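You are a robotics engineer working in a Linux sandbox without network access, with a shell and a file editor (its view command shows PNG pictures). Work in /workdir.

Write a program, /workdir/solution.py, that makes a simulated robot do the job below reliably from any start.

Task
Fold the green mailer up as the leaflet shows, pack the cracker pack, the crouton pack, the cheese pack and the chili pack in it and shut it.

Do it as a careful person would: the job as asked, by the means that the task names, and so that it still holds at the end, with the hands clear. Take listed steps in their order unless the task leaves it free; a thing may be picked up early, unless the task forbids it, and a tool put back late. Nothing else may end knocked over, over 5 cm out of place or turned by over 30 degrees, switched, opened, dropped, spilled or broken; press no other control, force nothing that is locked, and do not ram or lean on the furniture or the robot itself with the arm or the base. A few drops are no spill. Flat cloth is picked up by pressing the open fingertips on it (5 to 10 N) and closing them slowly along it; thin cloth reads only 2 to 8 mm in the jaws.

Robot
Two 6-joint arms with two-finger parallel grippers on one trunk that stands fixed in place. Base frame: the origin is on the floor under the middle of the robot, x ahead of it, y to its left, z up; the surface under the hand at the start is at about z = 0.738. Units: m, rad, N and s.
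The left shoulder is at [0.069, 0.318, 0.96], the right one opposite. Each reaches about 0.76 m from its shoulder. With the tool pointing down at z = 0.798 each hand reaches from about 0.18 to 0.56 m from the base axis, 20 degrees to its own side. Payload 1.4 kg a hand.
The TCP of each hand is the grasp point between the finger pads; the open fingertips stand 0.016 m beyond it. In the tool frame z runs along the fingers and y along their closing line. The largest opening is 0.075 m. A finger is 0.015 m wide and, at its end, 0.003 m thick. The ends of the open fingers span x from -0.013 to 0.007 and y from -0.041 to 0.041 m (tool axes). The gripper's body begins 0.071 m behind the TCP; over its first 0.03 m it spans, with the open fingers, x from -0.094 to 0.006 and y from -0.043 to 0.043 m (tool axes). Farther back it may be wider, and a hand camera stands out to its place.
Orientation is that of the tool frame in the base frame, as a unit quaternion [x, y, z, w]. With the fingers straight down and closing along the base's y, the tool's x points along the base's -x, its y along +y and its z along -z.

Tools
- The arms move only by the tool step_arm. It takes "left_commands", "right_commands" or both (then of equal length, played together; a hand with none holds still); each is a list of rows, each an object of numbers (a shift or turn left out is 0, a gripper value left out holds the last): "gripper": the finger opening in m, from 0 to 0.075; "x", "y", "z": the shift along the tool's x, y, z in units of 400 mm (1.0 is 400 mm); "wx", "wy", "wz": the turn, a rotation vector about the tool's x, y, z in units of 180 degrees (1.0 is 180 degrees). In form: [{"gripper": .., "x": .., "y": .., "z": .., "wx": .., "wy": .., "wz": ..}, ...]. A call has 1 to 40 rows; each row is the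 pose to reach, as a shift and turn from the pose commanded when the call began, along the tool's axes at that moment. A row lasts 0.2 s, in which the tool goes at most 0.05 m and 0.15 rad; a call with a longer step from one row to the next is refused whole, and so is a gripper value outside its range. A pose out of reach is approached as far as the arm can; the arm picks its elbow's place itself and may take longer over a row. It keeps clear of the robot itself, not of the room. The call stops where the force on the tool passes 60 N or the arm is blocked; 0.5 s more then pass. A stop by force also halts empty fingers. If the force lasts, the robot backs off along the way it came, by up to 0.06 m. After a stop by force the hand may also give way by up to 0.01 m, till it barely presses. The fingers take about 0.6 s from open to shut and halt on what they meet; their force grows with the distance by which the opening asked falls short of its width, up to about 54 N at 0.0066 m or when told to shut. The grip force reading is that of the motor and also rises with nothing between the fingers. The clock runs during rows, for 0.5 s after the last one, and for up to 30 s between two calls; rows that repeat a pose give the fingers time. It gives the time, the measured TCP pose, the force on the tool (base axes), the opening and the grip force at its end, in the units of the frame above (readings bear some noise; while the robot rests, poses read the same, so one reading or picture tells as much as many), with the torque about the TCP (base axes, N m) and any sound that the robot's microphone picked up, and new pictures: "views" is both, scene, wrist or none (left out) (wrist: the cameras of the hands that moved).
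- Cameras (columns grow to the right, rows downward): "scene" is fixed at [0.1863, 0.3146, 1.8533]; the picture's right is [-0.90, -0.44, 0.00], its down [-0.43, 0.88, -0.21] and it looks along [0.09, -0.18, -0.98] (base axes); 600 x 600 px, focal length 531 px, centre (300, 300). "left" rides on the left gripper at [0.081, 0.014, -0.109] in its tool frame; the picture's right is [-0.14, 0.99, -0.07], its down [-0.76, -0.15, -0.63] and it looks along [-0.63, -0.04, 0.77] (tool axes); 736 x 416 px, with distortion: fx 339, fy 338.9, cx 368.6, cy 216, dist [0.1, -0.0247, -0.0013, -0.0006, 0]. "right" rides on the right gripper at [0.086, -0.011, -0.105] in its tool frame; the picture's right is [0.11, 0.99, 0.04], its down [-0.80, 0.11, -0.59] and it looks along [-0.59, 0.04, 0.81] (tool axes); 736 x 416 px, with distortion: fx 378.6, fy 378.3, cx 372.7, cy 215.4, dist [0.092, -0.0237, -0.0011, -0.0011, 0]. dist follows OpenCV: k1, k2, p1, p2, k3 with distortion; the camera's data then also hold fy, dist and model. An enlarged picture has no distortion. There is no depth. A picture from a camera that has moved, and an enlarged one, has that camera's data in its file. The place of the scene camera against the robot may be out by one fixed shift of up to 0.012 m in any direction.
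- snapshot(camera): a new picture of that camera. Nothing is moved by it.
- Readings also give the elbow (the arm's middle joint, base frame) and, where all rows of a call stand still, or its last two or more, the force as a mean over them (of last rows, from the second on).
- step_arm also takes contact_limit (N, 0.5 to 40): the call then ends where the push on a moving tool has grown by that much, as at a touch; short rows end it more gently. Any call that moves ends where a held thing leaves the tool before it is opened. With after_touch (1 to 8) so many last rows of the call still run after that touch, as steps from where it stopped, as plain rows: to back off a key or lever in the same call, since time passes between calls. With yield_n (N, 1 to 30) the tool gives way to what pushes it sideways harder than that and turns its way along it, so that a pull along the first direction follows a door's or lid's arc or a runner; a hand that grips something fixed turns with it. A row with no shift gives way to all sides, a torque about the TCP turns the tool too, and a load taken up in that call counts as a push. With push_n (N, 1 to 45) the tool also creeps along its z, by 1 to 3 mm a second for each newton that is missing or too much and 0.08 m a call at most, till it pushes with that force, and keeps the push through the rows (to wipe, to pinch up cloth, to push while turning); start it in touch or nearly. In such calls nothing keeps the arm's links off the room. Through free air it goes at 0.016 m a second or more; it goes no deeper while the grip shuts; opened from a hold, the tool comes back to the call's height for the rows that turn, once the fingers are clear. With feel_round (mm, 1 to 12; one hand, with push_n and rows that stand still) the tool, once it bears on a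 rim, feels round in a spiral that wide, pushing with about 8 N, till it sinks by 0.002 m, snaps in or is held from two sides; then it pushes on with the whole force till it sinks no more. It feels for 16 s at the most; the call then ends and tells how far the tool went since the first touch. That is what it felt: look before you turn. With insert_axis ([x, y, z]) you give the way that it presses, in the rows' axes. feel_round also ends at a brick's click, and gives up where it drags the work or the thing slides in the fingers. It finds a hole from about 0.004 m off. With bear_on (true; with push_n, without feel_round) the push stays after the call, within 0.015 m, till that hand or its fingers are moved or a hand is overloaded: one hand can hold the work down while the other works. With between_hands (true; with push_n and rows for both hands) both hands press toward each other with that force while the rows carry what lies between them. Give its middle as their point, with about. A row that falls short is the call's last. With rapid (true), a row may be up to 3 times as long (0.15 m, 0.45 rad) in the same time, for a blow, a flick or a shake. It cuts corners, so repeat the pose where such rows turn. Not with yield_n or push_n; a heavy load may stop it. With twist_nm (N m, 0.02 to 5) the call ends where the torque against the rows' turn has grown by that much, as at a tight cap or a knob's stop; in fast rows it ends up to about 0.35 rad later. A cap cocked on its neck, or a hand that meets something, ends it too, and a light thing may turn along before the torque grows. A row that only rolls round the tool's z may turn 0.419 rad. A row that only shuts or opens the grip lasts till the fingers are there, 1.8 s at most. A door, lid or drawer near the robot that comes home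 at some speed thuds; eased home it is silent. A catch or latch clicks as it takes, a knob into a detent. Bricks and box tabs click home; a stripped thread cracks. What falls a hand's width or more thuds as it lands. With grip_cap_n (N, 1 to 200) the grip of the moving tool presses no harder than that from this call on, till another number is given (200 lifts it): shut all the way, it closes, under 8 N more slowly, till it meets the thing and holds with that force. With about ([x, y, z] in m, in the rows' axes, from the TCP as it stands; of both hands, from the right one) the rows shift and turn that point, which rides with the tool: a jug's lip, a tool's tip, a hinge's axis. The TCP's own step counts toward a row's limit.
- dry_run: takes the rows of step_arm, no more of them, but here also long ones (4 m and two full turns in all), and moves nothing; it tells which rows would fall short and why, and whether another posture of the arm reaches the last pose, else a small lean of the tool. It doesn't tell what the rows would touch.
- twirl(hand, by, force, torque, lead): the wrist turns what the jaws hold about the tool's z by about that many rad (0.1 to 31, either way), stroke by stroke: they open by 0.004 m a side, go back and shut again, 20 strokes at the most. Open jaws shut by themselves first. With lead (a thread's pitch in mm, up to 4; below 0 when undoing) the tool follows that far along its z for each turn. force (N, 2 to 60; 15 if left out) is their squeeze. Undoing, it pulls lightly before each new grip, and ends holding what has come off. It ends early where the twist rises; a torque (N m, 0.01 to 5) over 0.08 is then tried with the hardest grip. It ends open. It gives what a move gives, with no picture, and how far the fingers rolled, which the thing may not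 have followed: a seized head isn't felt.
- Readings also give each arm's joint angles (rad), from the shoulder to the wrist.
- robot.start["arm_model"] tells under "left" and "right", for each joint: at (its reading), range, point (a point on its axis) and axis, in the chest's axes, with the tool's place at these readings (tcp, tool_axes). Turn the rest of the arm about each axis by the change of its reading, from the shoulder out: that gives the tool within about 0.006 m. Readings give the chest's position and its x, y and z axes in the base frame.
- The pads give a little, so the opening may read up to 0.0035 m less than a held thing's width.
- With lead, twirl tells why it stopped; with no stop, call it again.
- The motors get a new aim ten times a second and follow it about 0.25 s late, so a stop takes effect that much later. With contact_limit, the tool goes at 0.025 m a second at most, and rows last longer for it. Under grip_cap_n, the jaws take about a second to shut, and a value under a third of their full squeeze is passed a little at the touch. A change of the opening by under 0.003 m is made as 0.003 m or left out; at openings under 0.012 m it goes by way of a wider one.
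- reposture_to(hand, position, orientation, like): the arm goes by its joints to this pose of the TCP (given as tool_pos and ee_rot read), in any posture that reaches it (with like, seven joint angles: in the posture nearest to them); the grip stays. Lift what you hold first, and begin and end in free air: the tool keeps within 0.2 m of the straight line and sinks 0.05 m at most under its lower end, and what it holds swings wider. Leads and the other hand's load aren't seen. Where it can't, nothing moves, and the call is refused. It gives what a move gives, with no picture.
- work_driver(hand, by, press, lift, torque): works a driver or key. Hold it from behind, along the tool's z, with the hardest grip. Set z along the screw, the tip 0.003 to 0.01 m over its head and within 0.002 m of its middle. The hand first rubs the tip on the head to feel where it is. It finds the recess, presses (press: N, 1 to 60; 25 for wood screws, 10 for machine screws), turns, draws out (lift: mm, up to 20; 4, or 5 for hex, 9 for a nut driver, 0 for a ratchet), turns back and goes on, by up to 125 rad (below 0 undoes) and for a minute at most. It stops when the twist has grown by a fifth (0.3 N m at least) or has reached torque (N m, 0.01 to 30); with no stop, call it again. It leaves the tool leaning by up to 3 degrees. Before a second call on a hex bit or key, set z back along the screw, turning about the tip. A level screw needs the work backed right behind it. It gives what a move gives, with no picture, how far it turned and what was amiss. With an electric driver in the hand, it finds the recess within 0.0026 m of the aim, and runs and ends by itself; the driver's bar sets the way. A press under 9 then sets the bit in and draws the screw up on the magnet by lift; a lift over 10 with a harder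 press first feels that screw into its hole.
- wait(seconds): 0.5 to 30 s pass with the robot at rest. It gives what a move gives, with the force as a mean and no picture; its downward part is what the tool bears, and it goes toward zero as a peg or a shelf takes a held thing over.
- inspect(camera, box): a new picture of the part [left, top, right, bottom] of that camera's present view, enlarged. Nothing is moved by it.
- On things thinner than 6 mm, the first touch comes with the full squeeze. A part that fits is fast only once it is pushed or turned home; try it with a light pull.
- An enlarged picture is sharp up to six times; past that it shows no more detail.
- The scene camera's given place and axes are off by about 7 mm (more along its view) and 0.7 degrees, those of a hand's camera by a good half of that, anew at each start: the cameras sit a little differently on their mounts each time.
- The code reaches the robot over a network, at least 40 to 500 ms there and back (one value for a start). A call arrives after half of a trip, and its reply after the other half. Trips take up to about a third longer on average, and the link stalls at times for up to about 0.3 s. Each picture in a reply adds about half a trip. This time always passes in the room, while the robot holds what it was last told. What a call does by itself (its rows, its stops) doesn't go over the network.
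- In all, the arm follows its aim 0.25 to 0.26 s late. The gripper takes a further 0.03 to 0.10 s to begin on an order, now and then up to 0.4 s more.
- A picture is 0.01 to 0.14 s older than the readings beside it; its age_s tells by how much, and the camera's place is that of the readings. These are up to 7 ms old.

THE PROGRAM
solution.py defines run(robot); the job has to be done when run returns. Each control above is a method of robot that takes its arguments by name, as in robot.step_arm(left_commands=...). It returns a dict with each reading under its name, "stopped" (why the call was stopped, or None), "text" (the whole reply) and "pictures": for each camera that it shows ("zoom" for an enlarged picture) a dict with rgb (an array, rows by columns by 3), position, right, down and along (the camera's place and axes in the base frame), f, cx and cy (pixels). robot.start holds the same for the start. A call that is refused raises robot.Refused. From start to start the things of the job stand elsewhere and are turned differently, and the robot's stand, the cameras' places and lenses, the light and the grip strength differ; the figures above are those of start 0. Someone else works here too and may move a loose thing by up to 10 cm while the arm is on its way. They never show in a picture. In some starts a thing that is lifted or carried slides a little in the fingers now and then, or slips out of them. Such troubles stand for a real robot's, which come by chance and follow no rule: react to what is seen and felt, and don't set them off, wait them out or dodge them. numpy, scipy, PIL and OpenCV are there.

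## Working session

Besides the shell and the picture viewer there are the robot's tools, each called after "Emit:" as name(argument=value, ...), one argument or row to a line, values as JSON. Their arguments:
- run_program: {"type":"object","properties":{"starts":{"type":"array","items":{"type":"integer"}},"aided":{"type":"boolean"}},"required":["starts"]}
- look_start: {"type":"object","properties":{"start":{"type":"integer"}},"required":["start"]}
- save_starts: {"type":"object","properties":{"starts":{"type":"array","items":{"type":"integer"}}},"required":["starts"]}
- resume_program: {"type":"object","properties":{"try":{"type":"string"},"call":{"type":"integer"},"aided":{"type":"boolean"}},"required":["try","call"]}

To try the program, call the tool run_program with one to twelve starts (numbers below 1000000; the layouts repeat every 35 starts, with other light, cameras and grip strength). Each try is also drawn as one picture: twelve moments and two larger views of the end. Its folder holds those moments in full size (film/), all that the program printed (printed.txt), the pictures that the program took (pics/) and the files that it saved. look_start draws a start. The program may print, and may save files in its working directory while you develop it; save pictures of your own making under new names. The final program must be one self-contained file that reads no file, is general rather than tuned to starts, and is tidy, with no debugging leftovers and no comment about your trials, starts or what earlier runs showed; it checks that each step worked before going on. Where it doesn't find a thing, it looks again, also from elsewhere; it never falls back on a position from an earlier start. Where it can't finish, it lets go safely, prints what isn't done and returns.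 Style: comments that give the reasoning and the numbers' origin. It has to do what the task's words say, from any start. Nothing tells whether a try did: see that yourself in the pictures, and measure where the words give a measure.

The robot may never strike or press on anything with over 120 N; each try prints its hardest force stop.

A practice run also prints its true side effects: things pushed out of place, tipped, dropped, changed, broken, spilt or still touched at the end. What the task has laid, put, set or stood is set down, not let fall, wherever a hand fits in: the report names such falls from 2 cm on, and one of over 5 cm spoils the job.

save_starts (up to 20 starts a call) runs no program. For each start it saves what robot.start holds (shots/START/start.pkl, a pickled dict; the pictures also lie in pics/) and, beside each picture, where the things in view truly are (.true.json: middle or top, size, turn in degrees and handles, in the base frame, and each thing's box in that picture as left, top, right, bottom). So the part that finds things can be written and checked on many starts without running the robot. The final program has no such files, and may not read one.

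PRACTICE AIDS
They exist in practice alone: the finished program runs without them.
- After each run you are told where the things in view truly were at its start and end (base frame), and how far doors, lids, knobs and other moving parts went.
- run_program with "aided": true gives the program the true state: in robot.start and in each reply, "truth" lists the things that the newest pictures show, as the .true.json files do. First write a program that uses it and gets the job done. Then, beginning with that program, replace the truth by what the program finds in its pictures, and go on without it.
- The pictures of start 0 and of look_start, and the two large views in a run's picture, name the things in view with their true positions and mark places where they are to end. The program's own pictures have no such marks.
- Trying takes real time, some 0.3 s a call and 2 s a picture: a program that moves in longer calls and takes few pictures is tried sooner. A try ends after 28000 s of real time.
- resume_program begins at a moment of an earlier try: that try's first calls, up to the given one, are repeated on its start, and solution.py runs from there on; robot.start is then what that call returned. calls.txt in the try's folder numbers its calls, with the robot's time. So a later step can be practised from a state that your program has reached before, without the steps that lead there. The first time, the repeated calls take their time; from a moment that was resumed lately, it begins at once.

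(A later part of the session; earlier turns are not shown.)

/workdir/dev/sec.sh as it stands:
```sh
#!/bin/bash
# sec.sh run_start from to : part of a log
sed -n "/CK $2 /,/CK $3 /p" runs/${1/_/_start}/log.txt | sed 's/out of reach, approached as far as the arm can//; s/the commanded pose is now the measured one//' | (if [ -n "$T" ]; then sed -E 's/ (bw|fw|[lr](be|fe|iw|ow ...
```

```bash
cd /workdir && K='[lr](be|fe)|r(iw|ow|wt)' W=170 bash dev/sec.sh 066_1 lsL lw | head -130
```

```text
CK lsL #328 t=645 est(406.6 5.1 -87.7) d(2.4 -15.1 -4.9 -3.3) tilt0 fw=80/79 low=18/17 
 #331 hold_down:6 r tip[133 20 0] off[3 0 -3] w0 F[0. -0.6 -16.8] d(15 2 -3) fw=80
LOOK 0.1s #333 t=653 est(407.1 2.2 -87.4) d(1.9 -12.2 -4.9 -3.6) tilt0 fw=80/79 low=?/17 
 #339 grip:3 l tip[-49 -71 39] off[1 0 2] w36 F[0.4 0.5 -0.3] d(12 1 -4) fw=80 low=18
 #340 pinch:3 l tip[-50 -73 38] off[0 -1 1] w3 F[0.6 0.6 -0.6] d(12 1 -4) fw=80 low=18
 #341 grip_wall:8 l tip[-51 -67 39] off[-1 -2 0] w3 F[-1.2 -0.5 2. ] d(12 1 -4) fw=88 low=18
 #342 tip_up:13 l tip[-24 -68 97] off[0 -2 2] w3 F[1.1 1.2 -3.1] d(20 1 -4) TILT23 fw=89 low=18
 #344 tip_up:16 l tip[-48 -64 40] off[2 1 1] w3 F[-0.9 -0.3 1.7] d(15 4 -4) fw=88 low=18
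 #347 let_go:4 l tip[-47 -65 39] off[0 0 0] w25 F[-0.2 -0. 0.3] d(15 4 -4) fw=80 low=18
LOOK 0.3s #352 t=688 est(410.5 3.3 -87.8) d(1.5 -16.3 -4.9 -3.2) tilt0 fw=80/79 low=18/17 
CK lsR #353 t=690 est(410.5 3.3 -87.8) d(1.5 -16.3 -4.9 -3.2) tilt0 fw=80/79 low=18/17 
LOOK 1.1s #356 t=691 est(411.3 2.5 -87.7) d(0.7 -15.5 -4.9 -3.3) tilt0 fw=80/78 low=18/13 lwt=0/6 liw=0/4 
 #360 back_wall:10 l tip[-100 96 34] off[0 0 0] w30 F[-0. -0. 0.2] d(16 0 -3) fw=80 llw=7 low=18
 #361 pinch:3 l tip[-100 95 32] off[0 -2 -2] w2 F[-0.3 -0.3 1.4] d(16 0 -3) fw=80 llw=7 low=18
 #362 back_wall:16 l tip[-100 94 30] off[0 -2 -4] w2 F[0. 0.3 -3. ] d(16 0 -3) fw=80 llw=7 low=18
 #366 back_wall:10 r tip[99 97 35] off[-1 0 2] w30 F[0.1 0.1 -0.4] d(16 0 -3) llw=7 low=18 rlw=7
 #367 pinch:3 r tip[101 95 30] off[1 -1 -4] w2 F[0.1 -0.2 1.6] d(16 0 -3) llw=7 low=18 rlw=7
 #368 back_wall:16 r tip[100 95 30] off[0 -1 -4] w2 F[0. -0.3 -3. ] d(16 0 -2) llw=7 low=18 rlw=7
 #369 back_wall:20 l tip[-98 74 39] off[2 -5 -5] w2 F[-0.8 -0.4 -1.4] d(16 0 -3) bw=25 llw=7 low=18 rlw=7
 #370 back_wall:13 l tip[-102 74 42] off[-2 1 -2] w30 F[0.1 -0.6 1.2] d(16 0 -3) bw=25 llw=7 low=18 rlw=7
 #371 pinch:3 l tip[-101 72 41] off[-1 0 -3] w2 F[-0.1 -0.2 0.9] d(16 -1 -3) bw=25 llw=7 low=18 rlw=7
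 #372 back_wall:16 l tip[-101 72 40] off[-1 0 -4] w2 F[0.1 0.2 -3.2] d(16 -1 -3) bw=25 llw=7 low=18 rlw=7
 #373 back_wall:13 r tip[101 72 44] off[1 -1 0] w30 F[-0.3 0.1 -0.3] d(15 -1 -3) bw=25 llw=7 low=18 rlw=7
 #374 pinch:3 r tip[100 73 44] off[0 0 0] w2 F[-0. 0.1 -0.4] d(15 -1 -3) bw=25 llw=7 low=18 rlw=7
 #375 back_wall:16 r tip[100 72 43] off[0 0 -1] w2 F[0.1 -0.2 -3.3] d(14 -2 -3) bw=25 llw=7 low=18 rlw=7
 #376 back_wall:20 l tip[-100 49 39] off[0 -2 -4] w2 F[-0.1 0.2 -2.9] d(15 -1 -3) llw=7 low=18 rlw=7
 #377 back_wall:13 l tip[-101 44 41] off[-1 0 -1] w30 F[-0.1 -0.3 1.2] d(15 -1 -3) llw=7 low=18 rlw=7
 #378 pinch:3 l tip[-101 44 39] off[-1 0 -3] w2 F[-0.1 -0.4 1.6] d(15 -1 -3) llw=7 low=18 rlw=7
 #379 back_wall:16 l tip[-100 44 38] off[0 0 -4] w2 F[0. 0.1 -2.5] d(15 -1 -3) llw=7 low=18 rlw=7
 #380 back_wall:13 r tip[100 43 42] off[0 -1 0] w30 F[0.2 -0.2 2.4] d(15 -1 -3) llw=7 low=18 rlw=7
 #381 pinch:3 r tip[99 44 42] off[-1 0 0] w2 F[0.2 -0.1 1.2] d(14 -1 -3) llw=7 low=18 rlw=7
 #382 back_wall:16 r tip[99 44 41] off[-1 0 -2] w2 F[0.3 -0.3 -2.1] d(14 -1 -3) llw=7 low=18 rlw=7
 #383 back_wall:20 l tip[-100 28 23] off[0 3 -3] w2 F[-0.5 -2.1 -0.6] d(12 3 -3) low=18
 #384 back_wall:25 l tip[-99 25 19] off[1 1 -5] w3 F[-0.6 -2.1 -3.1] d(12 2 -3) low=18
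 #385 back_wall:25 l tip[-101 24 20] off[-1 0 -4] w2 F[-0.6 -2.1 -1.4] d(12 1 -3) low=18
 #386 pin_ears:20 r tip[101 34 14] off[2 -2 3] w30 F[-1.3 2.2 -13.3] d(9 6 -1) low=18
 #387 ease_back:9 r tip[101 34 15] off[2 -1 0] w30 F[-0.7 0.2 -11.1] d(9 6 -1) low=18
 #388 ease_back:9 r tip[100 33 14] off[1 -2 -4] w30 F[0.2 -1.5 -8.5] d(9 6 -1) low=18
 #389 ease_back:9 r tip[102 30 14] off[3 -4 -7] w30 F[0.5 -2.5 -5.1] d(9 5 -1) low=18
 #390 ease_back:9 r tip[103 28 13] off[4 -6 -10] w30 F[0.8 -2.9 -3.8] d(9 4 -2) low=18
 #391 ease_back:9 l tip[-103 25 21] off[-3 0 -4] w2 F[-0.1 -2. -1.4] d(9 4 -1) low=18
 #392 ease_back:9 l tip[-104 25 22] off[-4 -1 -4] w2 F[-0.2 -2. -1. ] d(9 4 -1) low=18
 #393 pinch:3 r tip[97 24 14] off[-2 -9 -10] w2 F[1.7 -0.5 -5.3] d(11 2 -2) low=18
 #394 let_go:4 l tip[-105 24 21] off[-3 -1 -2] w25 F[0.1 -0.7 0.7] d(11 2 -2) low=18
LOOK 0.4s #398 t=769 est(396.0 1.7 -88.4) d(1.0 -12.7 -4.9 -3.6) tilt0 fw=89/86 bw=86/90 low=?/13 lwt=?/6 liw=?/4 rlw=7/0 
 #401 roll_side:17 l tip[-249 25 37] off[0 0 0] w60 F[-0.4 -0.3 0.7] d(13 1 -4) bw=86 fw=89 rlw=7
 #403 roll_side:18 l tip[-98 36 29] off[-14 11 9] w42 F[4.4 -0.7 -4. ] d(42 8 -6) liw=8 low=10 lwt=124
 #404 roll_side:20 l tip[-121 48 48] off[-21 23 36] w5 F[15.2 17.4 -39.2] d(39 8 -7) liw=-10 llw=7 lwt=114
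 #405 roll_side:21 l tip[-95 35 15] off[0 10 3] w30 F[3.6 2.7 -32.4] d(33 6 -6) liw=-1 lwt=153
 #406 roll_side:20 l tip[-101 26 10] off[-1 1 -2] w0 F[0.1 -0.6 -3.5] d(21 -4 -2) liw=26 lwt=154
 #407 roll_side:21 l tip[-106 24 0] off[-11 -1 -12] w20 F[0.4 -3.2 -25.4] d(21 -4 -2) liw=26 lwt=154
 #408 roll_side:20 l tip[-102 26 10] off[-2 1 -2] w0 F[0.3 -0.8 -3.7] d(22 -4 -1) liw=26 lwt=154
 #409 roll_side:21 l tip[-109 23 -1] off[-14 -2 -13] w20 F[0.9 -2.8 -31.4] d(22 -4 -1) liw=26 lwt=154
 #411 roll_side:27 l tip[-247 22 35] off[1 -3 -2] w60 F[-0.8 -1. 0.7] d(22 -4 -1) bw=83 fw=86 liw=13 lwt=92 rlw=7
 #415 let_go:4 r tip[103 25 17] off[-2 1 2] w25 F[0.1 1.1 -1.9] d(25 -7 0) bw=43 fw=84 rlw=7
LOOK 1.7s #420 t=854 est(389.3 -9.0 -85.2) d(0.7 -14.0 -4.9 -2.8) tilt0 fw=80/77 bw=?/48 low=8/-9 lwt=92/6 liw=13/27 
 #424 back_wall:10 l tip[-100 52 45] off[0 0 0] w30 F[0.1 0. -0.5] d(14 -0 -3) bw=43 fw=80 liw=13 llw=7 low=8 lwt=92
 #425 pinch:3 l tip[-101 51 43] off[-1 -1 -2] w2 F[-0. 0. 0.5] d(14 -0 -3) bw=43 fw=80 liw=13 llw=7 low=8 lwt=92
 #426 back_wall:16 l tip[-101 51 41] off[-1 0 -3] w2 F[0.1 0.3 -3.1] d(14 -0 -3) bw=43 fw=80 liw=13 llw=7 low=8 lwt=92
 #430 back_wall:10 r tip[100 52 44] off[0 1 0] w30 F[0.1 -0.1 0.3] d(14 -0 -3) liw=13 llw=7 low=8 lwt=92
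 #431 pinch:3 r tip[100 52 42] off[0 0 -3] w2 F[0. -0.1 0.5] d(14 1 -3) liw=13 llw=7 low=8 lwt=92
 #432 back_wall:16 r tip[100 51 41] off[0 0 -3] w2 F[0.1 -0.2 -3.3] d(14 1 -3) liw=13 llw=7 low=8 lwt=92
 #433 back_wall:20 l tip[-98 29 28] off[2 0 -2] w2 F[-0.5 -0.6 -2.7] d(16 2 -2) liw=13 low=8 lwt=92
 #434 back_wall:13 l tip[-102 26 28] off[-2 -1 -2] w30 F[-0.1 -0.8 1.4] d(16 2 -2) liw=12 low=8 lwt=90
 #435 pinch:3 l tip[-100 26 28] off[0 -1 -1] w2 F[-0.4 -0.7 1.6] d(16 2 -2) liw=12 low=8 lwt=90
 #436 back_wall:16 l tip[-100 25 27] off[0 -2 -2] w2 F[-0.3 -0.4 -2.1] d(15 2 -2) liw=12 low=8 lwt=90
 #437 back_wall:13 r tip[101 26 27] off[1 -1 -2] w30 F[0. -0.7 1.6] d(15 2 -2) liw=12 low=8 lwt=90
 #438 pinch:3 r tip[101 26 28] off[1 -1 -1] w2 F[0.1 -0.7 1.7] d(15 2 -2) liw=12 low=8 lwt=90
 #439 back_wall:16 r tip[101 26 27] off[1 -1 -2] w2 F[0.1 -0.7 -2.4] d(15 2 -2) liw=12 low=8 lwt=90
 #440 back_wall:20 l tip[-99 25 23] off[1 1 -2] w2 F[-0.3 -0.8 -1.9] d(15 4 -2) liw=12 low=8 lwt=90
 #441 back_wall:25 l tip[-99 21 17] off[1 -2 -6] w3 F[-1. -2.1 -1.8] d(15 4 -2) liw=12 low=8 lwt=90
 #442 back_wall:25 l tip[-100 22 18] off[0 -2 -5] w2 F[-1. -2.2 0. ] d(15 4 -2) liw=12 low=8 lwt=90
 #443 pin_ears:20 r tip[103 35 18] off[4 -1 7] w30 F[-2.3 3.8 -17.2] d(9 15 2) liw=12 low=8 lwt=90
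 #444 ease_back:9 r tip[103 35 18] off[4 0 3] w30 F[-1.7 1.9 -15.4] d(9 15 2) liw=12 low=8 lwt=90
 #445 ease_back:9 r tip[102 35 18] off[3 0 0] w30 F[-1. -0.3 -11.8] d(9 15 2) liw=12 low=8 lwt=90
 #446 ease_back:9 r tip[102 33 17] off[3 -1 -4] w30 F[-0. -2.6 -7.4] d(9 14 2) liw=12 low=8 lwt=90
 #447 ease_back:9 r tip[102 30 16] off[3 -4 -8] w30 F[0.7 -3.5 -3.8] d(10 13 2) liw=12 low=8 lwt=90
 #448 ease_back:9 l tip[-105 23 20] off[-5 -1 -5] w2 F[-0.2 -2.4 0.1] d(10 13 2) liw=12 low=8 lwt=90
 #449 ease_back:9 l tip[-106 23 21] off[-6 -2 -5] w2 F[-0.5 -3.1 1.1] d(10 12 2) liw=12 low=8 lwt=90
 #450 pinch:3 r tip[99 28 16] off[0 -6 -9] w2 F[1.4 -2.3 -4.1] d(14 11 2) liw=12 low=8 lwt=90
 #451 let_go:4 l tip[-104 23 20] off[-1 1 -1] w25 F[0. -0.6 0.4] d(15 13 0) liw=12 low=8 lwt=89
LOOK 0.5s #455 t=916 est(407.9 -0.2 -86.6) d(1.1 -14.8 -4.9 -3.4) tilt0 fw=82/80 bw=86/92 low=?/-9 lwt=?/6 liw=?/27 rlw=7/0 
 #458 roll_side:17 l tip[-247 24 37] off[2 -1 0] w60 F[-1.4 -1.4 1.2] d(15 0 -3) bw=86 fw=82 liw=12 lwt=89 rlw=7
 #460 roll_side:18 l tip[-74 21 19] off[10 -4 -1] w42 F[-0.4 0.2 -0.2] d(16 3 -4) bw=86 liw=15 lwt=124
 #461 roll_side:20 l tip[-98 26 14] off[1 1 2] w2 F[0.9 2. -6.7] d(13 3 -4) liw=20 lwt=122
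 #462 roll_side:21 l tip[-93 21 3] off[3 -4 -9] w20 F[-1.4 -0.5 -20.8] d(7 2 -4) liw=17 lwt=123
 #463 roll_side:20 l tip[-102 28 12] off[-3 3 0] w2 F[0.6 -0.7 -3.9] d(7 1 -4) liw=17 lwt=122
 #464 roll_side:21 l tip[-95 19 0] off[1 -6 -12] w20 F[-1.3 -0.7 -24.3] d(4 -1 -3) liw=16 lwt=122
 #465 roll_side:20 l tip[-105 27 12] off[-5 2 0] w2 F[1.5 -0.1 -4.5] d(4 -1 -3) liw=20 low=-2 lwt=117
 #466 roll_side:21 l tip[-97 15 -5] off[-2 -10 -17] w20 F[-1.2 -0.4 -29. ] d(2 -2 -3) liw=18 lwt=120
 #468 roll_side:27 l tip[-247 25 37] off[2 0 0] w60 F[-1.6 -2. 0.9] d(9 5 -6) bw=85 fw=85 liw=9 low=6 lwt=34
 #472 let_go:4 r tip[98 10 16] off[-1 1 1] w25 F[-0. 0.1 -0.2] d(11 3 -6) bw=43 fw=82 rlw=6
LOOK 1.4s #477 t=1002 est(409.9 2.2 -89.4) d(2.1 -13.2 -4.9 -3.6) tilt0 fw=80/78 bw=?/46 low=6/4 lwt=34/30 liw=9/15 
 #481 back_wall:10 l tip[-100 54 46] off[0 0 1] w30 F[0. 0.1 -0.2] d(13 2 -4) bw=43 fw=80 liw=9 llw=6 low=6 lwt=34
 #482 pinch:3 l tip[-101 54 43] off[-1 0 -1] w2 F[0.2 0. -0.2] d(14 2 -3) bw=43 fw=80 liw=9 llw=6 low=6 lwt=34
 #483 back_wall:16 l tip[-101 54 42] off[-1 0 -3] w2 F[0.2 0.3 -3.4] d(14 2 -3) bw=43 fw=80 liw=9 llw=6 low=6 lwt=34
 #487 back_wall:10 r tip[100 53 45] off[0 -1 1] w30 F[0.1 0.1 0.2] d(14 2 -3) liw=9 llw=6 low=6 lwt=34
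 #488 pinch:3 r tip[100 52 42] off[0 -2 -2] w2 F[0.2 0.1 1. ] d(14 2 -3) liw=9 llw=6 low=6 lwt=34
 #489 back_wall:16 r tip[99 51 41] off[-1 -2 -3] w2 F[0.3 -0. -2.7] d(14 3 -3) liw=9 llw=6 low=6 lwt=34
 #490 back_wall:20 l tip[-100 35 32] off[0 2 -2] w2 F[-0. -0.6 -2.7] d(13 4 -3) liw=9 low=6 lwt=34
 #491 back_wall:13 l tip[-100 30 32] off[0 0 -1] w30 F[0. -0. 0.2] d(13 4 -3) liw=9 low=6 lwt=34
 #492 pinch:3 l tip[-101 30 32] off[-1 0 -1] w2 F[0.2 0.2 -0.3] d(13 4 -3) liw=9 low=6 lwt=34
 #493 back_wall:16 l tip[-100 29 31] off[0 -1 -2] w2 F[0.1 0.3 -3.4] d(13 4 -3) liw=9 low=6 lwt=34
 #494 back_wall:13 r tip[101 28 32] off[1 -2 -1] w30 F[0.1 -0.5 2.1] d(13 4 -3) liw=9 low=6 lwt=34
 #495 pinch:3 r tip[99 28 31] off[-1 -2 -2] w2 F[0.4 -0.1 1.1] d(13 4 -3) liw=9 low=6 lwt=34
 #496 back_wall:16 r tip[100 28 31] off[0 -2 -2] w2 F[0.4 -0.3 -2.6] d(13 4 -3) liw=9 low=6 lwt=34
 #497 back_wall:20 l tip[-100 24 23] off[0 0 -3] w2 F[0. 0. -2.8] d(13 4 -3) liw=9 low=6 lwt=34
 #498 back_wall:25 l tip[-99 22 18] off[1 -2 -5] w3 F[-0.5 -0.8 -2.7] d(13 3 -4) liw=9 low=6 lwt=34
 #499 back_wall:25 l tip[-99 21 19] off[1 -2 -4] w2 F[-0.5 -0.5 -1.8] d(13 2 -4) liw=9 low=6 lwt=34
 #500 pin_ears:20 r tip[102 33 14] off[3 -3 3] w30 F[-1.2 2. -12.4] d(9 7 -2) liw=9 low=6 lwt=34
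 #501 ease_back:9 r tip[102 33 14] off[3 -2 0] w30 F[-0.8 0.3 -10.5] d(9 7 -2) liw=9 low=6 lwt=34
 #502 ease_back:9 r tip[102 32 14] off[3 -2 -4] w30 F[0. -1.4 -7.6] d(9 7 -2) liw=9 low=6 lwt=34
 #503 ease_back:9 r tip[102 30 14] off[3 -4 -7] w30 F[0.5 -2.4 -4.9] d(9 7 -2) liw=9 low=6 lwt=34
 #504 ease_back:9 r tip[103 27 14] off[4 -7 -10] w30 F[0.9 -3.1 -2.9] d(9 7 -2) liw=9 low=6 lwt=34
 #505 ease_back:9 r tip[103 27 14] off[4 -7 -9] w30 F[0.7 -2.5 -3.4] d(9 7 -2) liw=9 low=6 lwt=34
 #506 ease_back:9 l tip[-103 22 20] off[-3 -2 -4] w2 F[-0.1 -1.3 -1.2] d(9 7 -2) liw=9 low=6 lwt=34
 #507 ease_back:9 l tip[-103 23 22] off[-3 -2 -4] w2 F[0. -0.9 -1.7] d(9 6 -2) liw=9 low=6 lwt=34
 #508 pinch:3 r tip[99 25 14] off[0 -9 -10] w2 F[1.3 -0.9 -4.6] d(12 4 -3) liw=9 low=6 lwt=34
 #509 let_go:4 l tip[-101 24 23] off[0 1 1] w25 F[-0.1 -0.5 0.4] d(12 4 -3) liw=9 low=6 lwt=34
LOOK 0.5s #513 t=1066 est(397.8 1.4 -89.3) d(1.2 -13.4 -4.9 -3.7) tilt0 fw=88/86 bw=85/89 low=?/4 lwt=?/30 liw=?/15 rlw=6/0 
 #516 roll_side:17 l tip[-248 24 37] off[1 -1 0] w60 F[-1.2 -1.2 1.3] d(13 1 -4) bw=85 liw=9 low=6 lwt=34 rlw=6
 #518 roll_side:18 l tip[-76 23 19] off[8 -2 -1] w42 F[0.3 0.4 -1.4] d(14 1 -4) bw=85 liw=18 low=2 lwt=115
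 #519 roll_side:20 l tip[-100 24 9] off[0 -1 -3] w2 F[-0.3 -0.2 -3. ] d(13 -2 -3) liw=12 low=6 lwt=55
 #520 roll_side:21 l tip[-95 17 1] off[1 -8 -11] w20 F[-1.4 -0.2 -19.3] d(11 -2 -3) liw=12 low=6 lwt=54
 #521 roll_side:20 l tip[-99 24 9] off[1 -1 -3] w2 F[-0.7 -0.7 -2.5] d(14 -2 -2) liw=12 low=6 lwt=54
 #522 roll_side:21 l tip[-93 16 -1] off[2 -9 -13] w20 F[-1.6 -0.1 -23.9] d(11 -2 -3) liw=12 low=6 lwt=54
 #523 roll_side:20 l tip[-100 24 9] off[0 -1 -3] w2 F[-0.6 -1.1 -2.1] d(14 -3 -3) liw=12 low=6 lwt=54
 #524 roll_side:21 l tip[-93 13 -6] off[2 -12 -18] w19 F[-2.8 -1.5 -25.9] d(11 -3 -3) liw=12 low=6 lwt=54
 #526 roll_side:27 l tip[-249 25 36] off[0 0 -1] w60 F[-0.1 -0. -0.2] d(11 1 -5) bw=83 liw=9 low=6 lwt=33 rlw=6
 #530 let_go:4 r tip[98 23 15] off[-1 1 1] w25 F[0.3 -0.4 0.3] d(14 -3 -3) bw=43 fw=86 rlw=6
```

```bash
cd /workdir && cat dev/build.py && cat dev/hook.py && cat dev/ed.py
```

```text
import sys,glob,base64,zlib,pickle
# build.py final | build.py exp [run checkpoint]
src=''.join(open(f).read() for f in sorted(glob.glob('src/*.py')))
if sys.argv[1]!='final':
    st=None
    if len(sys.argv)>2:
        r=sorted(glob.glob('runs/'+sys.argv[2]+'*'))[0];b=open(r+'/ck_%s.pkl'%sys.argv[3],'rb').read();st=base64.b64encode(zlib.compress(b)).decode();print(r,'call',pickle.loads(b)[0])
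    import os
    src+='STATE=%r\nCK=%r\n%s\n'%(st,sys.argv[3] if st else None,os.environ.get('X',''))+open('dev/hook.py').read()+open('dev/%s.py'%sys.argv[1]).read()
open('solution.py','w').write(src.rstrip()+'\n');compile(src,'solution.py','exec')
# ---------------- dev hooks
import pickle, base64, zlib, builtins, time, traceback, sys
np.set_printoptions(precision=1,suppress=True,linewidth=200)
_log=open('log.txt','w')
def log(*a): builtins.print(*a,file=_log,flush=True)
DRY=False
ABBR=lambda n:''.join(w[0] for w in n.split())
class Proxy:
    def __init__(s,r,n=0):
        s.r=r;s.start=r.start;s.Refused=r.Refused;s.n=n;s.T={};s.fresh=[];s.take(r.start)
    def take(s,r):
        s.last=r if 'left_tool_pos' in r else s.last
        t=r.get('truth')
        if t:
            if isinstance(t,dict): t=t.get('things',t)
            for x in t: s.T[x['name']]=x
            s.fresh=[x['name'] for x in t]
    def __getattr__(s,name):
        def f(**k):
            s.n+=1
            try: r=getattr(s.r,name)(**k)
            except s.Refused as e: log('   > REFUSED',s.n,name,str(e)[:150]); raise
            s.take(r)
            if name in('step_arm','reposture_to'):
                for l in r['text'].split('\n'):
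                    if l.strip() and not l.startswith(('t:','left_','right_','chest','left joints','right joints','stops so')): log('   >',s.n,l[:130])
            return r
        return f
def truth(job,tag=''):
    T=PX.T;m=job.mailer
    o='%s #%d t=%.0f est(%.1f %.1f %.1f) '%(tag,PX.n,PX.last['t'],m['x'],m['y'],m['yaw'])
    if 'green mailer' in PX.fresh: t=T['green mailer'];o+='d(%.1f %.1f %.1f %.1f) tilt%g '%(t['centre'][0]*1000-m['x'],t['centre'][1]*1000-m['y'],t['foot_top_z'][0]*1000-m['z'],wrap(t['yaw']-m['yaw']),t['tilt'])
    for n in list(PANELS)[1:]:
        k='green mailer '+n;t=T[k]['now'] if k in PX.fresh else None
        if abs(m[n])>1 or abs(t or 0)>1: o+='%s=%s/%.0f '%(ABBR(n),'?' if t is None else '%.0f'%t,m[n])
    log(o)
def hand(job,side,tag=''):
    a=job.arms[side];p,R=a.place();m=job.mailer
    log('  ',tag,a.name[0],'tip',m.local(p),'off',(p-a.aim.tip)@m.axes,'F',np.array(PX.last[a.name+'_ft_force'])@m.axes,'w %.1f'%a.width)
def zoom(job,P=(0,0,40),size=380):
    if not hasattr(job,'_cam'): job._cam=job.rig.overview()
    v=job._cam;p=job.mailer.at(*P);u=v.pixels(p);h=min(size*v.lens[0,0]/((p-v.position)@v.axes[:,2])/2,299);u=np.clip(u,h,600-h)
    PX.inspect(camera='scene',box=[int(u[0]-h),int(u[1]-h),int(u[0]+h),int(u[1]+h)])
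def plain(o):
    if isinstance(o,Thing): return ('T',type(o).__name__,dict(o))
    if isinstance(o,View): return ('O','View',dict(lens=o.lens,position=o.position,axes=o.axes))
    if isinstance(o,(Aim,Arm,Table)): return ('O',type(o).__name__,{k:plain(v) for k,v in vars(o).items() if k!='grid'})
    if isinstance(o,list): return [plain(x) for x in o]
    if isinstance(o,dict): return {k:plain(v) for k,v in o.items()}
    return o
def unplain(o):
    if isinstance(o,tuple) and len(o)==3 and isinstance(o[0],str):
        c=globals()[o[1]]
        if o[0]=='T': return c(o[2])
        x=c.__new__(c);vars(x).update(unplain(o[2]));return x
    if isinstance(o,list): return [unplain(x) for x in o]
    if isinstance(o,dict): return {k:unplain(v) for k,v in o.items()}
    return o
def check(job,name):
    job.rig.wait(.5)
    pickle.dump((PX.n,plain({k:v for k,v in vars(job).items() if k not in('rig','batches')})),open('ck_%s.pkl'%name,'wb'));truth(job,'CK '+name)
def begin(robot,cls):
    global PX
    n,d=pickle.loads(zlib.decompress(base64.b64decode(STATE))) if STATE else (0,None)
    PX=Proxy(robot,n);job=cls(PX)
    if d:
        vars(job).update(unplain(d));job.rig.arms=job.arms;[vars(a).setdefault('trim',np.zeros(6)) for a in job.arms.values()];job.table.grid=table_grid(job.mailer['z'])
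    return job
_move=Rig.move
def _m(self,paths,**o):
    for s,p in paths.items():
        g=[self.arms[s].margin(a) for a in p]
        if min(g)<0: log('   > LIMIT',PX.n+1,SIDE_NAME[s],np.argmin(g),np.degrees(self.arms[s].command(p[int(np.argmin(g))])),sys._getframe(2).f_code.co_name)
    return _move(self,paths,**o)
Rig.move=_m
def overlay(thing,views,name):
    ims=[]
    for v in views:
        d=thing.draw(v);x=v.rgb[...,::-1].copy();x[(d==1)&(v.mask<.5)&(v.known>0)]=(0,0,255);x[(d==0)&(v.mask>.5)&(v.known>0)]=(255,0,0);ims.append(x)
    H=max(i.shape[0] for i in ims);cv2.imwrite('ov_%03d_%s.jpg'%(PX.n,name),np.hstack([np.pad(i,((0,H-i.shape[0]),(0,0),(0,0))) for i in ims]))
def tablemap(job,goal):
    t=job.table;x=np.dstack([t.top*120]*3).astype(np.uint8)
    x[panel_at(job.mailer.local(t.grid))>=0]=(0,160,0);x[panel_at(goal.local(t.grid))>=0]+=np.uint8((100,0,0))
    a=t.grid@t.ahead;x[(abs(a-t.edge)<3)|(abs(a-t.leaflet)<3)]=(0,255,255)
    for p in job.packs: l=abs(p.local(t.grid));x[(l[...,0]<p['length']/2)&(l[...,1]<p['width']/2)]=(0,0,255)
    cv2.imwrite('map.png',x.transpose(1,0,2)[::-1,::-1])
    log('table yaw',t.yaw,'edge %.0f leaflet %.0f'%(t.edge,t.leaflet),'goal',goal['x'],goal['y'],goal['yaw'],'packs',[np.array([p[k] for k in('x','y','yaw','length','width')]).round() for p in job.packs])
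def run(robot):
    job=begin(robot,Job if 'Job' in globals() else Folder);t=time.time()
    try: main(job)
    except Trouble as e: log('TROUBLE',e)
    except Exception: log(traceback.format_exc()[-700:])
    log('real',round(time.time()-t),'cpu',round(time.process_time()))
def trace(job,zooms=(),size=330,P=(0,0,30)):
    """log truth after every move; zoom after moves made by the named functions"""
    mv=Rig.move
    def m(self,paths,**o):
        f=sys._getframe(1);f=f.f_back if f.f_code.co_name in('go','braced') else f
        if f.f_code.co_name=='come_down' and f.f_lineno-f.f_code.co_firstlineno>4: f=f.f_back
        r=mv(self,paths,**o);name=f.f_code.co_name
        if name not in('withdraw','calibrate','come_down','settle','lift_off'):
            s=list(paths)[0];a=job.arms[s];p=a.place()[0];M=job.mailer;T=PX.T
            o='  #%d %s:%d %s tip%s off%s w%.0f '%(PX.n,name,f.f_lineno-f.f_code.co_firstlineno,a.name[0],M.local(p).round().astype(int),((p-a.aim.tip)@M.axes).round().astype(int),a.width)
            o+='F%s '%push(job,s)
            if 'green mailer' in PX.fresh: t=T['green mailer'];d=M.local(np.array(t['centre'])*1000);o+='d(%.0f %.0f %.0f)%s '%(d[0],d[1],wrap(t['yaw']-M['yaw']),' TILT%d'%t['tilt'] if t['tilt'] else '')
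            o+=' '.join('%s=%.0f'%(ABBR(n[13:]),T[n]['now']) for n in sorted(PX.fresh) if abs(T[n].get('now',0))>1)
            log(o.replace('[ ','[').replace('[ ','[').replace('   ',' ').replace('  ',' '))
            if name in zooms: zoom(job,P,size)
        return r
    Rig.move=m
    lk=Folder.measure
    def look(self,*a,**k):
        t=time.process_time();m0=dict(self.mailer);v=lk(self,*a,**k)
        open('lk_%03d.pkz'%PX.n,'wb').write(zlib.compress(pickle.dumps(dict(prior=m0,post=dict(self.mailer),k=k,also=a[1:],T={n:PX.T[n] for n in PX.T},fresh=PX.fresh,views=[dict(lens=x.lens,position=x.position,axes=x.axes,mask=np.float16(x.mask),known=np.uint8(x.known),free=np.uint8(x.free),rgb=cv2.imencode('.jpg',x.rgb,[1,97])[1]) for x in v]))))
        truth(self,'LOOK %.1fs'%(time.process_time()-t));overlay(self.mailer,v,'look');return v
    Folder.measure=look
def push(job,s):
    a=job.arms[s];w=1/np.array([170,500,300,40,45,40.]);return (np.linalg.lstsq(a.chain(a.read,a.aim.at)[2]*w[:,None],w*JOINT_SPRING*(a.command(a.aim)-a.trim-a.read),rcond=None)[0]@job.mailer.axes).round(1)
def peek(job,side,P,size):
    if DRY: return
    v=job.rig.view(side);p=job.mailer.at(*P);u=v.pixels(p);h=size*v.lens[0,0]/((p-v.position)@v.axes[:,2])/2;u=np.clip(u,h,np.array(v.mask.shape[::-1])-h)
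    return job.rig.view(side,[int(u[0]-h),int(u[1]-h),int(u[0]+h),int(u[1]+h)])
def ang(job,*names,z=True):
    if DRY: return
    if z and any('green mailer '+n not in PX.fresh for n in names): zoom(job)
    log('   A',PX.n,*['%s=%.1f%s'%(ABBR(n),PX.T['green mailer '+n]['now'],'' if 'green mailer '+n in PX.fresh else '?') for n in names if 'green mailer '+n in PX.T])
def packs(job,tag=''):
    if DRY: return
    log('   P',PX.n,tag,*['%s%s %.0f t%.0f%s'%(n[:3],job.mailer.local(np.array(t['centre'])*1000).round().astype(int),wrap(t['yaw']-job.mailer['yaw'],180),t.get('tilt',0),'' if n in PX.fresh else '?') for n,t in sorted(PX.T.items()) if n.endswith('pack')])
def sub(f,a,b,new):
    f=F[f];s=open(f).read();assert s.count(a)==1,(a,s.count(a));i=s.index(a);j=s.index(b,i) if b else len(s);open(f,'w').write(s[:i]+new+s[j:])
def rep(f,a,b):
    f=F[f];s=open(f).read();assert s.count(a)==1,(a,s.count(a));open(f,'w').write(s.replace(a,b))
import glob
F={x[4]:x for x in glob.glob('src/*.py')};F['h']='dev/hook.py'
```

```bash
cd /workdir && for s in 3 10 12 17; do echo == $s; K='[lr](be|fe|lw)' W=170 bash dev/sec.sh 066_$s feR lw | grep -E "LOOK|tip_up|roll_side:1[78]|CK" | head -22; done | cut -c1-150
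```

```text
== 3
CK feR #299 t=572 est(437.2 6.0 -90.9) d(5.8 -2.0 -2.0 -0.1) tilt0 fw=78/78 
LOOK 0.3s #313 t=589 est(421.7 -6.7 -90.4) d(5.3 -2.3 -2.0 -0.6) tilt0 fw=78/78 
LOOK 0.1s #319 t=599 est(423.4 -7.4 -90.6) d(3.6 -1.6 -2.0 -0.4) tilt0 fw=78/78 
 #326 tip_up:13 r tip[23 -67 95] off[0 -2 0] w2 F[-0.2 0.5 -0.9] d(-6 5 -0) TILT23 bw=3 fw=88 low=23
 #328 tip_up:16 r tip[47 -67 39] off[-3 -2 1] w2 F[2.5 -0.7 4. ] d(-3 6 -0) fw=87 low=19
LOOK 0.3s #336 t=631 est(422.8 -4.0 -90.1) d(6.2 -0.0 -2.0 0.1) tilt0 fw=78/78 low=18/18 
CK lsL #337 t=633 est(422.8 -4.0 -90.1) d(6.2 -0.0 -2.0 0.1) tilt0 fw=78/78 low=18/18 
LOOK 0.1s #343 t=642 est(422.4 -4.7 -90.1) d(5.6 0.7 -2.0 -0.9) tilt0 fw=78/78 low=?/18 
 #349 tip_up:13 l tip[-23 -67 97] off[1 -2 2] w2 F[0.2 0.6 -1.3] d(7 6 -1) TILT23 fw=88 low=18 row=23
 #351 tip_up:16 l tip[-47 -64 40] off[3 1 2] w2 F[-1.5 -0.6 2.1] d(3 9 -1) fw=87 low=18 row=19
LOOK 0.3s #359 t=673 est(426.7 -6.4 -90.2) d(5.3 -1.6 -2.0 -0.8) tilt0 fw=78/78 low=18/18 row=18/18 
CK lsR #360 t=676 est(426.7 -6.4 -90.2) d(5.3 -1.6 -2.0 -0.8) tilt0 fw=78/78 low=18/18 row=18/18 
LOOK 0.8s #363 t=677 est(428.0 -6.9 -90.3) d(4.0 -1.1 -2.0 -0.7) tilt0 fw=78/77 low=18/15 lwt=0/3 liw=0/2 row=18/15 rwt=0/4 riw=0/2 
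LOOK 0.4s #407 t=753 est(410.3 -3.3 -87.3) d(4.7 -0.7 -2.0 -0.7) tilt0 fw=87/86 bw=88/90 l=-2/-0 low=?/15 lwt=?/3 liw=?/2 row=18/15 rwt=0/4 riw=0/2 
 #411 roll_side:17 l tip[-249 25 38] off[0 0 1] w60 F[-0. 0.3 0.3] d(1 5 -1) bw=88 fw=87 row=18
 #413 roll_side:18 l tip[-91 59 82] off[-7 34 62] w43 F[8.7 10.4 -16.6] d(28 17 -7) liw=-31 low=91 lwt=-5 row=18
LOOK 4.9s #431 t=840 est(433.1 4.5 -89.9) d(-54.1 -27.5 -1.0 7.9) tilt41 fw=63/64 bw=?/-14 low=32/49 lwt=45/78 liw=-7/-60 row=16/50 rwt=0/61 riw=-0/-4
LOOK 4.5s #443 t=861 est(434.2 9.2 -91.7) d(-55.2 -32.2 -1.0 9.7) tilt41 fw=63/63 bw=?/-14 low=32/53 lwt=45/131 liw=-7/-115 row=16/54 rwt=0/148 riw=-0
== 10
CK feR #302 t=588 est(340.7 -7.3 -91.6) d(-1.7 10.3 -0.1 1.6) tilt0 fw=77/76 
LOOK 0.3s #314 t=603 est(360.4 -4.7 -92.0) d(-2.4 11.7 -0.1 2.0) tilt0 fw=77/76 
LOOK 0.3s #326 t=619 est(360.6 -3.6 -92.3) d(-2.6 11.6 -0.1 2.3) tilt0 fw=77/76 
LOOK 0.4s #338 t=636 est(360.8 -3.4 -92.6) d(-1.8 11.4 -0.1 2.6) tilt0 fw=77/76 
LOOK 0.1s #343 t=645 est(360.4 -1.8 -92.7) d(-1.4 9.8 -0.1 2.7) tilt0 fw=77/76 
 #350 tip_up:13 r tip[25 -66 95] off[1 -1 0] w2 F[-0.6 0.4 -1.4] d(-19 -3 2) TILT23 fw=88 low=23
 #352 tip_up:16 r tip[49 -68 39] off[-1 -3 0] w2 F[2. -0.2 3.7] d(-14 -4 3) fw=88 low=18
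LOOK 0.3s #360 t=677 est(359.2 -0.3 -92.6) d(-2.2 12.3 -0.1 2.6) tilt0 fw=77/76 low=18/16 
CK lsL #361 t=679 est(359.2 -0.3 -92.6) d(-2.2 12.3 -0.1 2.6) tilt0 fw=77/76 low=18/16 
LOOK 0.4s #373 t=694 est(373.4 -4.6 -93.2) d(-2.4 12.6 -0.1 2.2) tilt1 fw=77/76 l=?/17 low=18/16 
LOOK 0.2s #378 t=704 est(371.8 -7.3 -92.8) d(-1.8 15.3 -0.1 1.8) tilt0 fw=77/76 bw=4/0 l=3/17 low=?/16 
 #385 tip_up:13 l tip[-24 -65 94] off[-1 0 -1] w2 F[0.2 0. -0.3] d(-7 -2 2) TILT23 bw=2 fw=88 low=18 row=23
 #387 tip_up:16 l tip[-47 -67 37] off[3 -2 -1] w2 F[-2. -0.3 3.5] d(-11 -5 2) TILT1 fw=89 low=17 row=19
LOOK 0.4s #395 t=736 est(364.3 -7.3 -93.3) d(-1.3 12.3 -0.1 2.3) tilt0 fw=77/76 l=?/17 low=17/16 row=18/18 
CK lsR #396 t=738 est(364.3 -7.3 -93.3) d(-1.3 12.3 -0.1 2.3) tilt0 fw=77/76 l=?/17 low=17/16 row=18/18 
LOOK 0.9s #399 t=739 est(364.7 -7.9 -93.4) d(-1.7 12.9 -0.1 2.4) tilt0 fw=77/75 bw=?/3 l=?/17 low=17/11 lwt=0/2 liw=-0/10 row=18/16 rwt=0/3 
LOOK 0.4s #443 t=815 est(391.4 -4.9 -88.7) d(-2.4 14.9 -0.1 2.7) tilt0 fw=88/87 bw=87/77 l=-2/17 low=?/11 lwt=?/2 liw=?/10 row=17/16 rwt=0/3 
 #448 roll_side:17 l tip[-249 25 37] off[0 0 0] w60 F[0.1 0. -0.5] d(-15 -2 3) bw=87 low=16 row=17
 #452 roll_side:18 l tip[-93 32 26] off[-9 7 6] w40 F[3.1 -0.2 -4.5] d(7 2 1) liw=7 low=4 lwt=142 row=17
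LOOK 1.1s #469 t=902 est(385.2 -6.3 -87.0) d(-3.2 14.3 -0.1 2.0) tilt0 fw=77/74 bw=?/38 l=?/17 low=6/4 lwt=36/21 liw=5/22 row=17/12 rwt=0/8 riw=0/2 
LOOK 0.4s #510 t=968 est(394.8 -4.1 -90.4) d(-1.8 16.1 -0.1 2.4) tilt0 fw=88/87 bw=88/78 l=-2/17 low=?/4 lwt=?/21 liw=?/22 row=17/12 rwt=0/8 riw=0/2 
 #513 roll_side:17 l tip[-248 25 37] off[1 0 0] w60 F[-0.9 -0.9 1.5] d(-16 -2 2) bw=88 liw=5 low=6 lwt=36 row=17
== 12
CK feR #313 t=596 est(407.7 6.2 -88.5) d(-11.7 -6.2 0.1 -0.5) tilt0 fw=80/79 
LOOK 0.1s #320 t=606 est(407.7 7.6 -88.7) d(-11.7 -7.6 0.1 -0.3) tilt0 fw=80/79 
 #327 tip_up:13 r tip[24 -67 95] off[1 -1 0] w2 F[-0.3 0.4 -1.1] d(-1 -12 -0) TILT23 bw=2 fw=89 low=23
 #329 tip_up:16 r tip[48 -64 38] off[-2 1 0] w2 F[1.1 -0.3 1.9] d(2 -9 -0) fw=88 low=19
LOOK 0.4s #337 t=637 est(411.3 9.5 -88.5) d(-12.3 -4.5 0.1 -0.5) tilt0 fw=80/79 low=18/16 
CK lsL #338 t=639 est(411.3 9.5 -88.5) d(-12.3 -4.5 0.1 -0.5) tilt0 fw=80/79 low=18/16 
LOOK 0.1s #344 t=648 est(410.7 8.4 -88.5) d(-11.7 -3.4 0.1 -0.5) tilt0 fw=80/79 low=?/16 
 #352 tip_up:13 l tip[-22 -66 96] off[2 -1 1] w2 F[0.3 0.7 -2.4] d(12 -11 -0) TILT23 bw=2 fw=89 low=18 row=23
 #354 tip_up:16 l tip[-48 -62 41] off[2 3 2] w2 F[0.7 0.3 -1.6] d(6 -7 -1) TILT1 fw=87 low=18 row=19
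LOOK 0.3s #362 t=681 est(416.3 8.3 -89.1) d(-12.3 -6.3 0.1 -0.9) tilt0 fw=80/79 low=18/16 row=18/18 
CK lsR #363 t=683 est(416.3 8.3 -89.1) d(-12.3 -6.3 0.1 -0.9) tilt0 fw=80/79 low=18/16 row=18/18 
LOOK 0.9s #366 t=684 est(417.1 7.1 -89.1) d(-13.1 -5.1 0.1 -0.9) tilt0 fw=80/78 low=18/14 lwt=0/4 liw=0/3 row=18/15 rwt=0/2 riw=0/3 
LOOK 0.4s #410 t=761 est(398.1 -1.3 -89.4) d(-13.1 -3.7 0.1 -1.6) tilt0 fw=87/85 bw=88/91 low=?/14 lwt=?/4 liw=?/3 row=17/15 rwt=0/2 riw=0/3 
 #414 roll_side:17 l tip[-248 25 37] off[1 0 0] w60 F[-0.4 -0.1 0.1] d(4 -13 -2) bw=88 fw=87 row=17
 #416 roll_side:18 l tip[-98 35 28] off[-14 10 8] w42 F[4.1 -1.6 -3.6] d(33 -5 -4) liw=7 low=10 lwt=126 row=17
LOOK 1.1s #433 t=845 est(396.3 -8.1 -88.6) d(-13.3 -4.9 0.1 -1.4) tilt0 fw=80/77 bw=?/48 low=7/-5 lwt=92/-29 liw=13/47 row=17/12 rwt=0/3 riw=0/7 
LOOK 0.5s #470 t=905 est(398.1 -4.1 -88.2) d(-13.1 -3.9 0.1 -1.8) tilt0 fw=88/86 bw=88/90 l=-2/0 low=?/-5 lwt=?/-29 liw=?/47 row=17/12 rwt=0/3 riw=0/7
 #476 roll_side:17 l tip[-249 24 39] off[0 -1 2] w60 F[0.8 1. -1. ] d(4 -13 -2) bw=88 fw=88 liw=12 lwt=91 row=17
 #478 roll_side:18 l tip[-76 22 19] off[8 -3 -1] w42 F[-0.1 -0.1 0.1] d(4 -13 -1) bw=88 liw=14 low=4 lwt=117 row=17
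LOOK 1.4s #495 t=991 est(391.1 -0.5 -86.8) d(-12.1 -4.5 0.1 -1.2) tilt0 fw=80/78 bw=?/47 low=5/6 lwt=33/-11 liw=9/52 row=17/11 rwt=0/4 riw=0/9 
LOOK 0.3s #533 t=1052 est(396.5 -2.0 -89.7) d(-12.5 -4.0 0.1 -1.3) tilt0 fw=88/86 bw=87/88 low=?/6 lwt=?/-11 liw=?/52 row=8/11 rwt=0/4 riw=0/9 
 #537 roll_side:17 l tip[-249 25 37] off[0 0 0] w60 F[-0.2 0. 0.7] d(4 -12 -1) bw=86 liw=9 low=5 lwt=33 row=8
== 17
CK feR #381 t=788 est(493.1 0.1 -95.4) d(-0.1 6.9 0.4 1.4) tilt0 fw=79/78 
LOOK 0.2s #393 t=806 est(433.9 -3.2 -90.6) d(0.1 6.2 0.4 0.6) tilt0 fw=79/78 
LOOK 0.1s #398 t=816 est(435.2 -3.0 -91.0) d(-1.2 6.0 0.4 1.0) tilt0 fw=79/78 
 #405 tip_up:13 r tip[24 -67 96] off[0 -2 1] w3 F[-0.3 0.6 -1.1] d(-14 -1 2) TILT23 bw=3 fw=89 low=23
 #407 tip_up:16 r tip[48 -66 39] off[-2 -1 1] w3 F[0.9 -0.1 1.6] d(-9 1 1) fw=88 low=19
LOOK 0.4s #415 t=850 est(436.3 -2.5 -90.7) d(-0.3 7.5 0.4 0.7) tilt0 fw=79/78 low=18/17 
CK lsL #416 t=852 est(436.3 -2.5 -90.7) d(-0.3 7.5 0.4 0.7) tilt0 fw=79/78 low=18/17 
LOOK 0.1s #421 t=861 est(436.0 -3.0 -90.7) d(0.0 8.0 0.4 0.7) tilt0 fw=79/78 low=?/17 
 #428 tip_up:13 l tip[-24 -66 96] off[-1 -1 1] w2 F[0.4 0.4 -1.3] d(0 0 1) TILT23 fw=88 low=18 row=23
 #430 tip_up:16 l tip[-48 -65 38] off[2 0 0] w2 F[-0.8 -0.3 1.5] d(-4 -0 1) fw=88 low=18 row=19
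LOOK 0.4s #438 t=894 est(437.2 -5.0 -91.1) d(-1.2 6.0 0.4 1.1) tilt0 fw=79/78 low=18/17 row=18/18 
CK lsR #439 t=897 est(437.2 -5.0 -91.1) d(-1.2 6.0 0.4 1.1) tilt0 fw=79/78 low=18/17 row=18/18 
LOOK 1.0s #442 t=898 est(437.9 -5.6 -91.1) d(-1.9 6.6 0.4 1.1) tilt0 fw=79/78 low=18/15 lwt=0/5 row=18/15 rwt=0/2 riw=0/3 
LOOK 0.3s #492 t=987 est(429.9 -0.4 -89.3) d(-0.9 7.4 0.4 1.3) tilt0 fw=90/88 bw=88/90 low=?/15 lwt=?/5 row=18/15 rwt=0/2 riw=0/3 
 #495 roll_side:17 l tip[-249 25 37] off[-1 0 0] w60 F[0. 0.2 0.5] d(-7 -1 1) bw=88 fw=90 row=18
 #496 roll_side:18 l tip[-103 36 26] off[-19 11 6] w43 F[4.5 -2.5 -2.5] d(16 3 -1) liw=8 low=8 lwt=134 row=18
LOOK 1.0s #514 t=1075 est(424.3 -1.0 -88.3) d(-0.3 8.0 0.4 1.3) tilt0 fw=79/78 bw=?/46 low=7/6 lwt=39/19 liw=-1/23 row=18/16 rwt=0/-2 riw=0/7 
LOOK 0.4s #551 t=1137 est(432.2 0.7 -88.8) d(-2.2 7.3 0.4 0.8) tilt0 fw=89/87 bw=88/90 low=?/6 lwt=?/19 liw=?/23 row=13/16 rwt=0/-2 riw=0/7 
 #554 roll_side:17 l tip[-250 25 37] off[-1 0 0] w60 F[0.6 1.3 0.3] d(-7 -2 1) bw=88 fw=89 liw=-1 lwt=40 row=13
 #555 roll_side:18 l tip[-79 22 19] off[6 -3 -1] w42 F[0. -1.3 0.9] d(-7 -2 1) bw=88 liw=6 low=2 lwt=125 row=13
LOOK 1.1s #573 t=1224 est(421.7 0.4 -84.3) d(-0.7 6.6 0.4 1.3) tilt0 fw=79/79 bw=?/45 low=7/7 lwt=40/22 liw=-1/19 row=14/11 riw=0/6 
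LOOK 0.3s #609 t=1285 est(431.5 0.6 -90.4) d(-0.5 7.4 0.4 0.4) tilt0 fw=88/88 bw=88/88 low=?/7 lwt=?/22 liw=?/19 row=13/11 riw=0/6 
```

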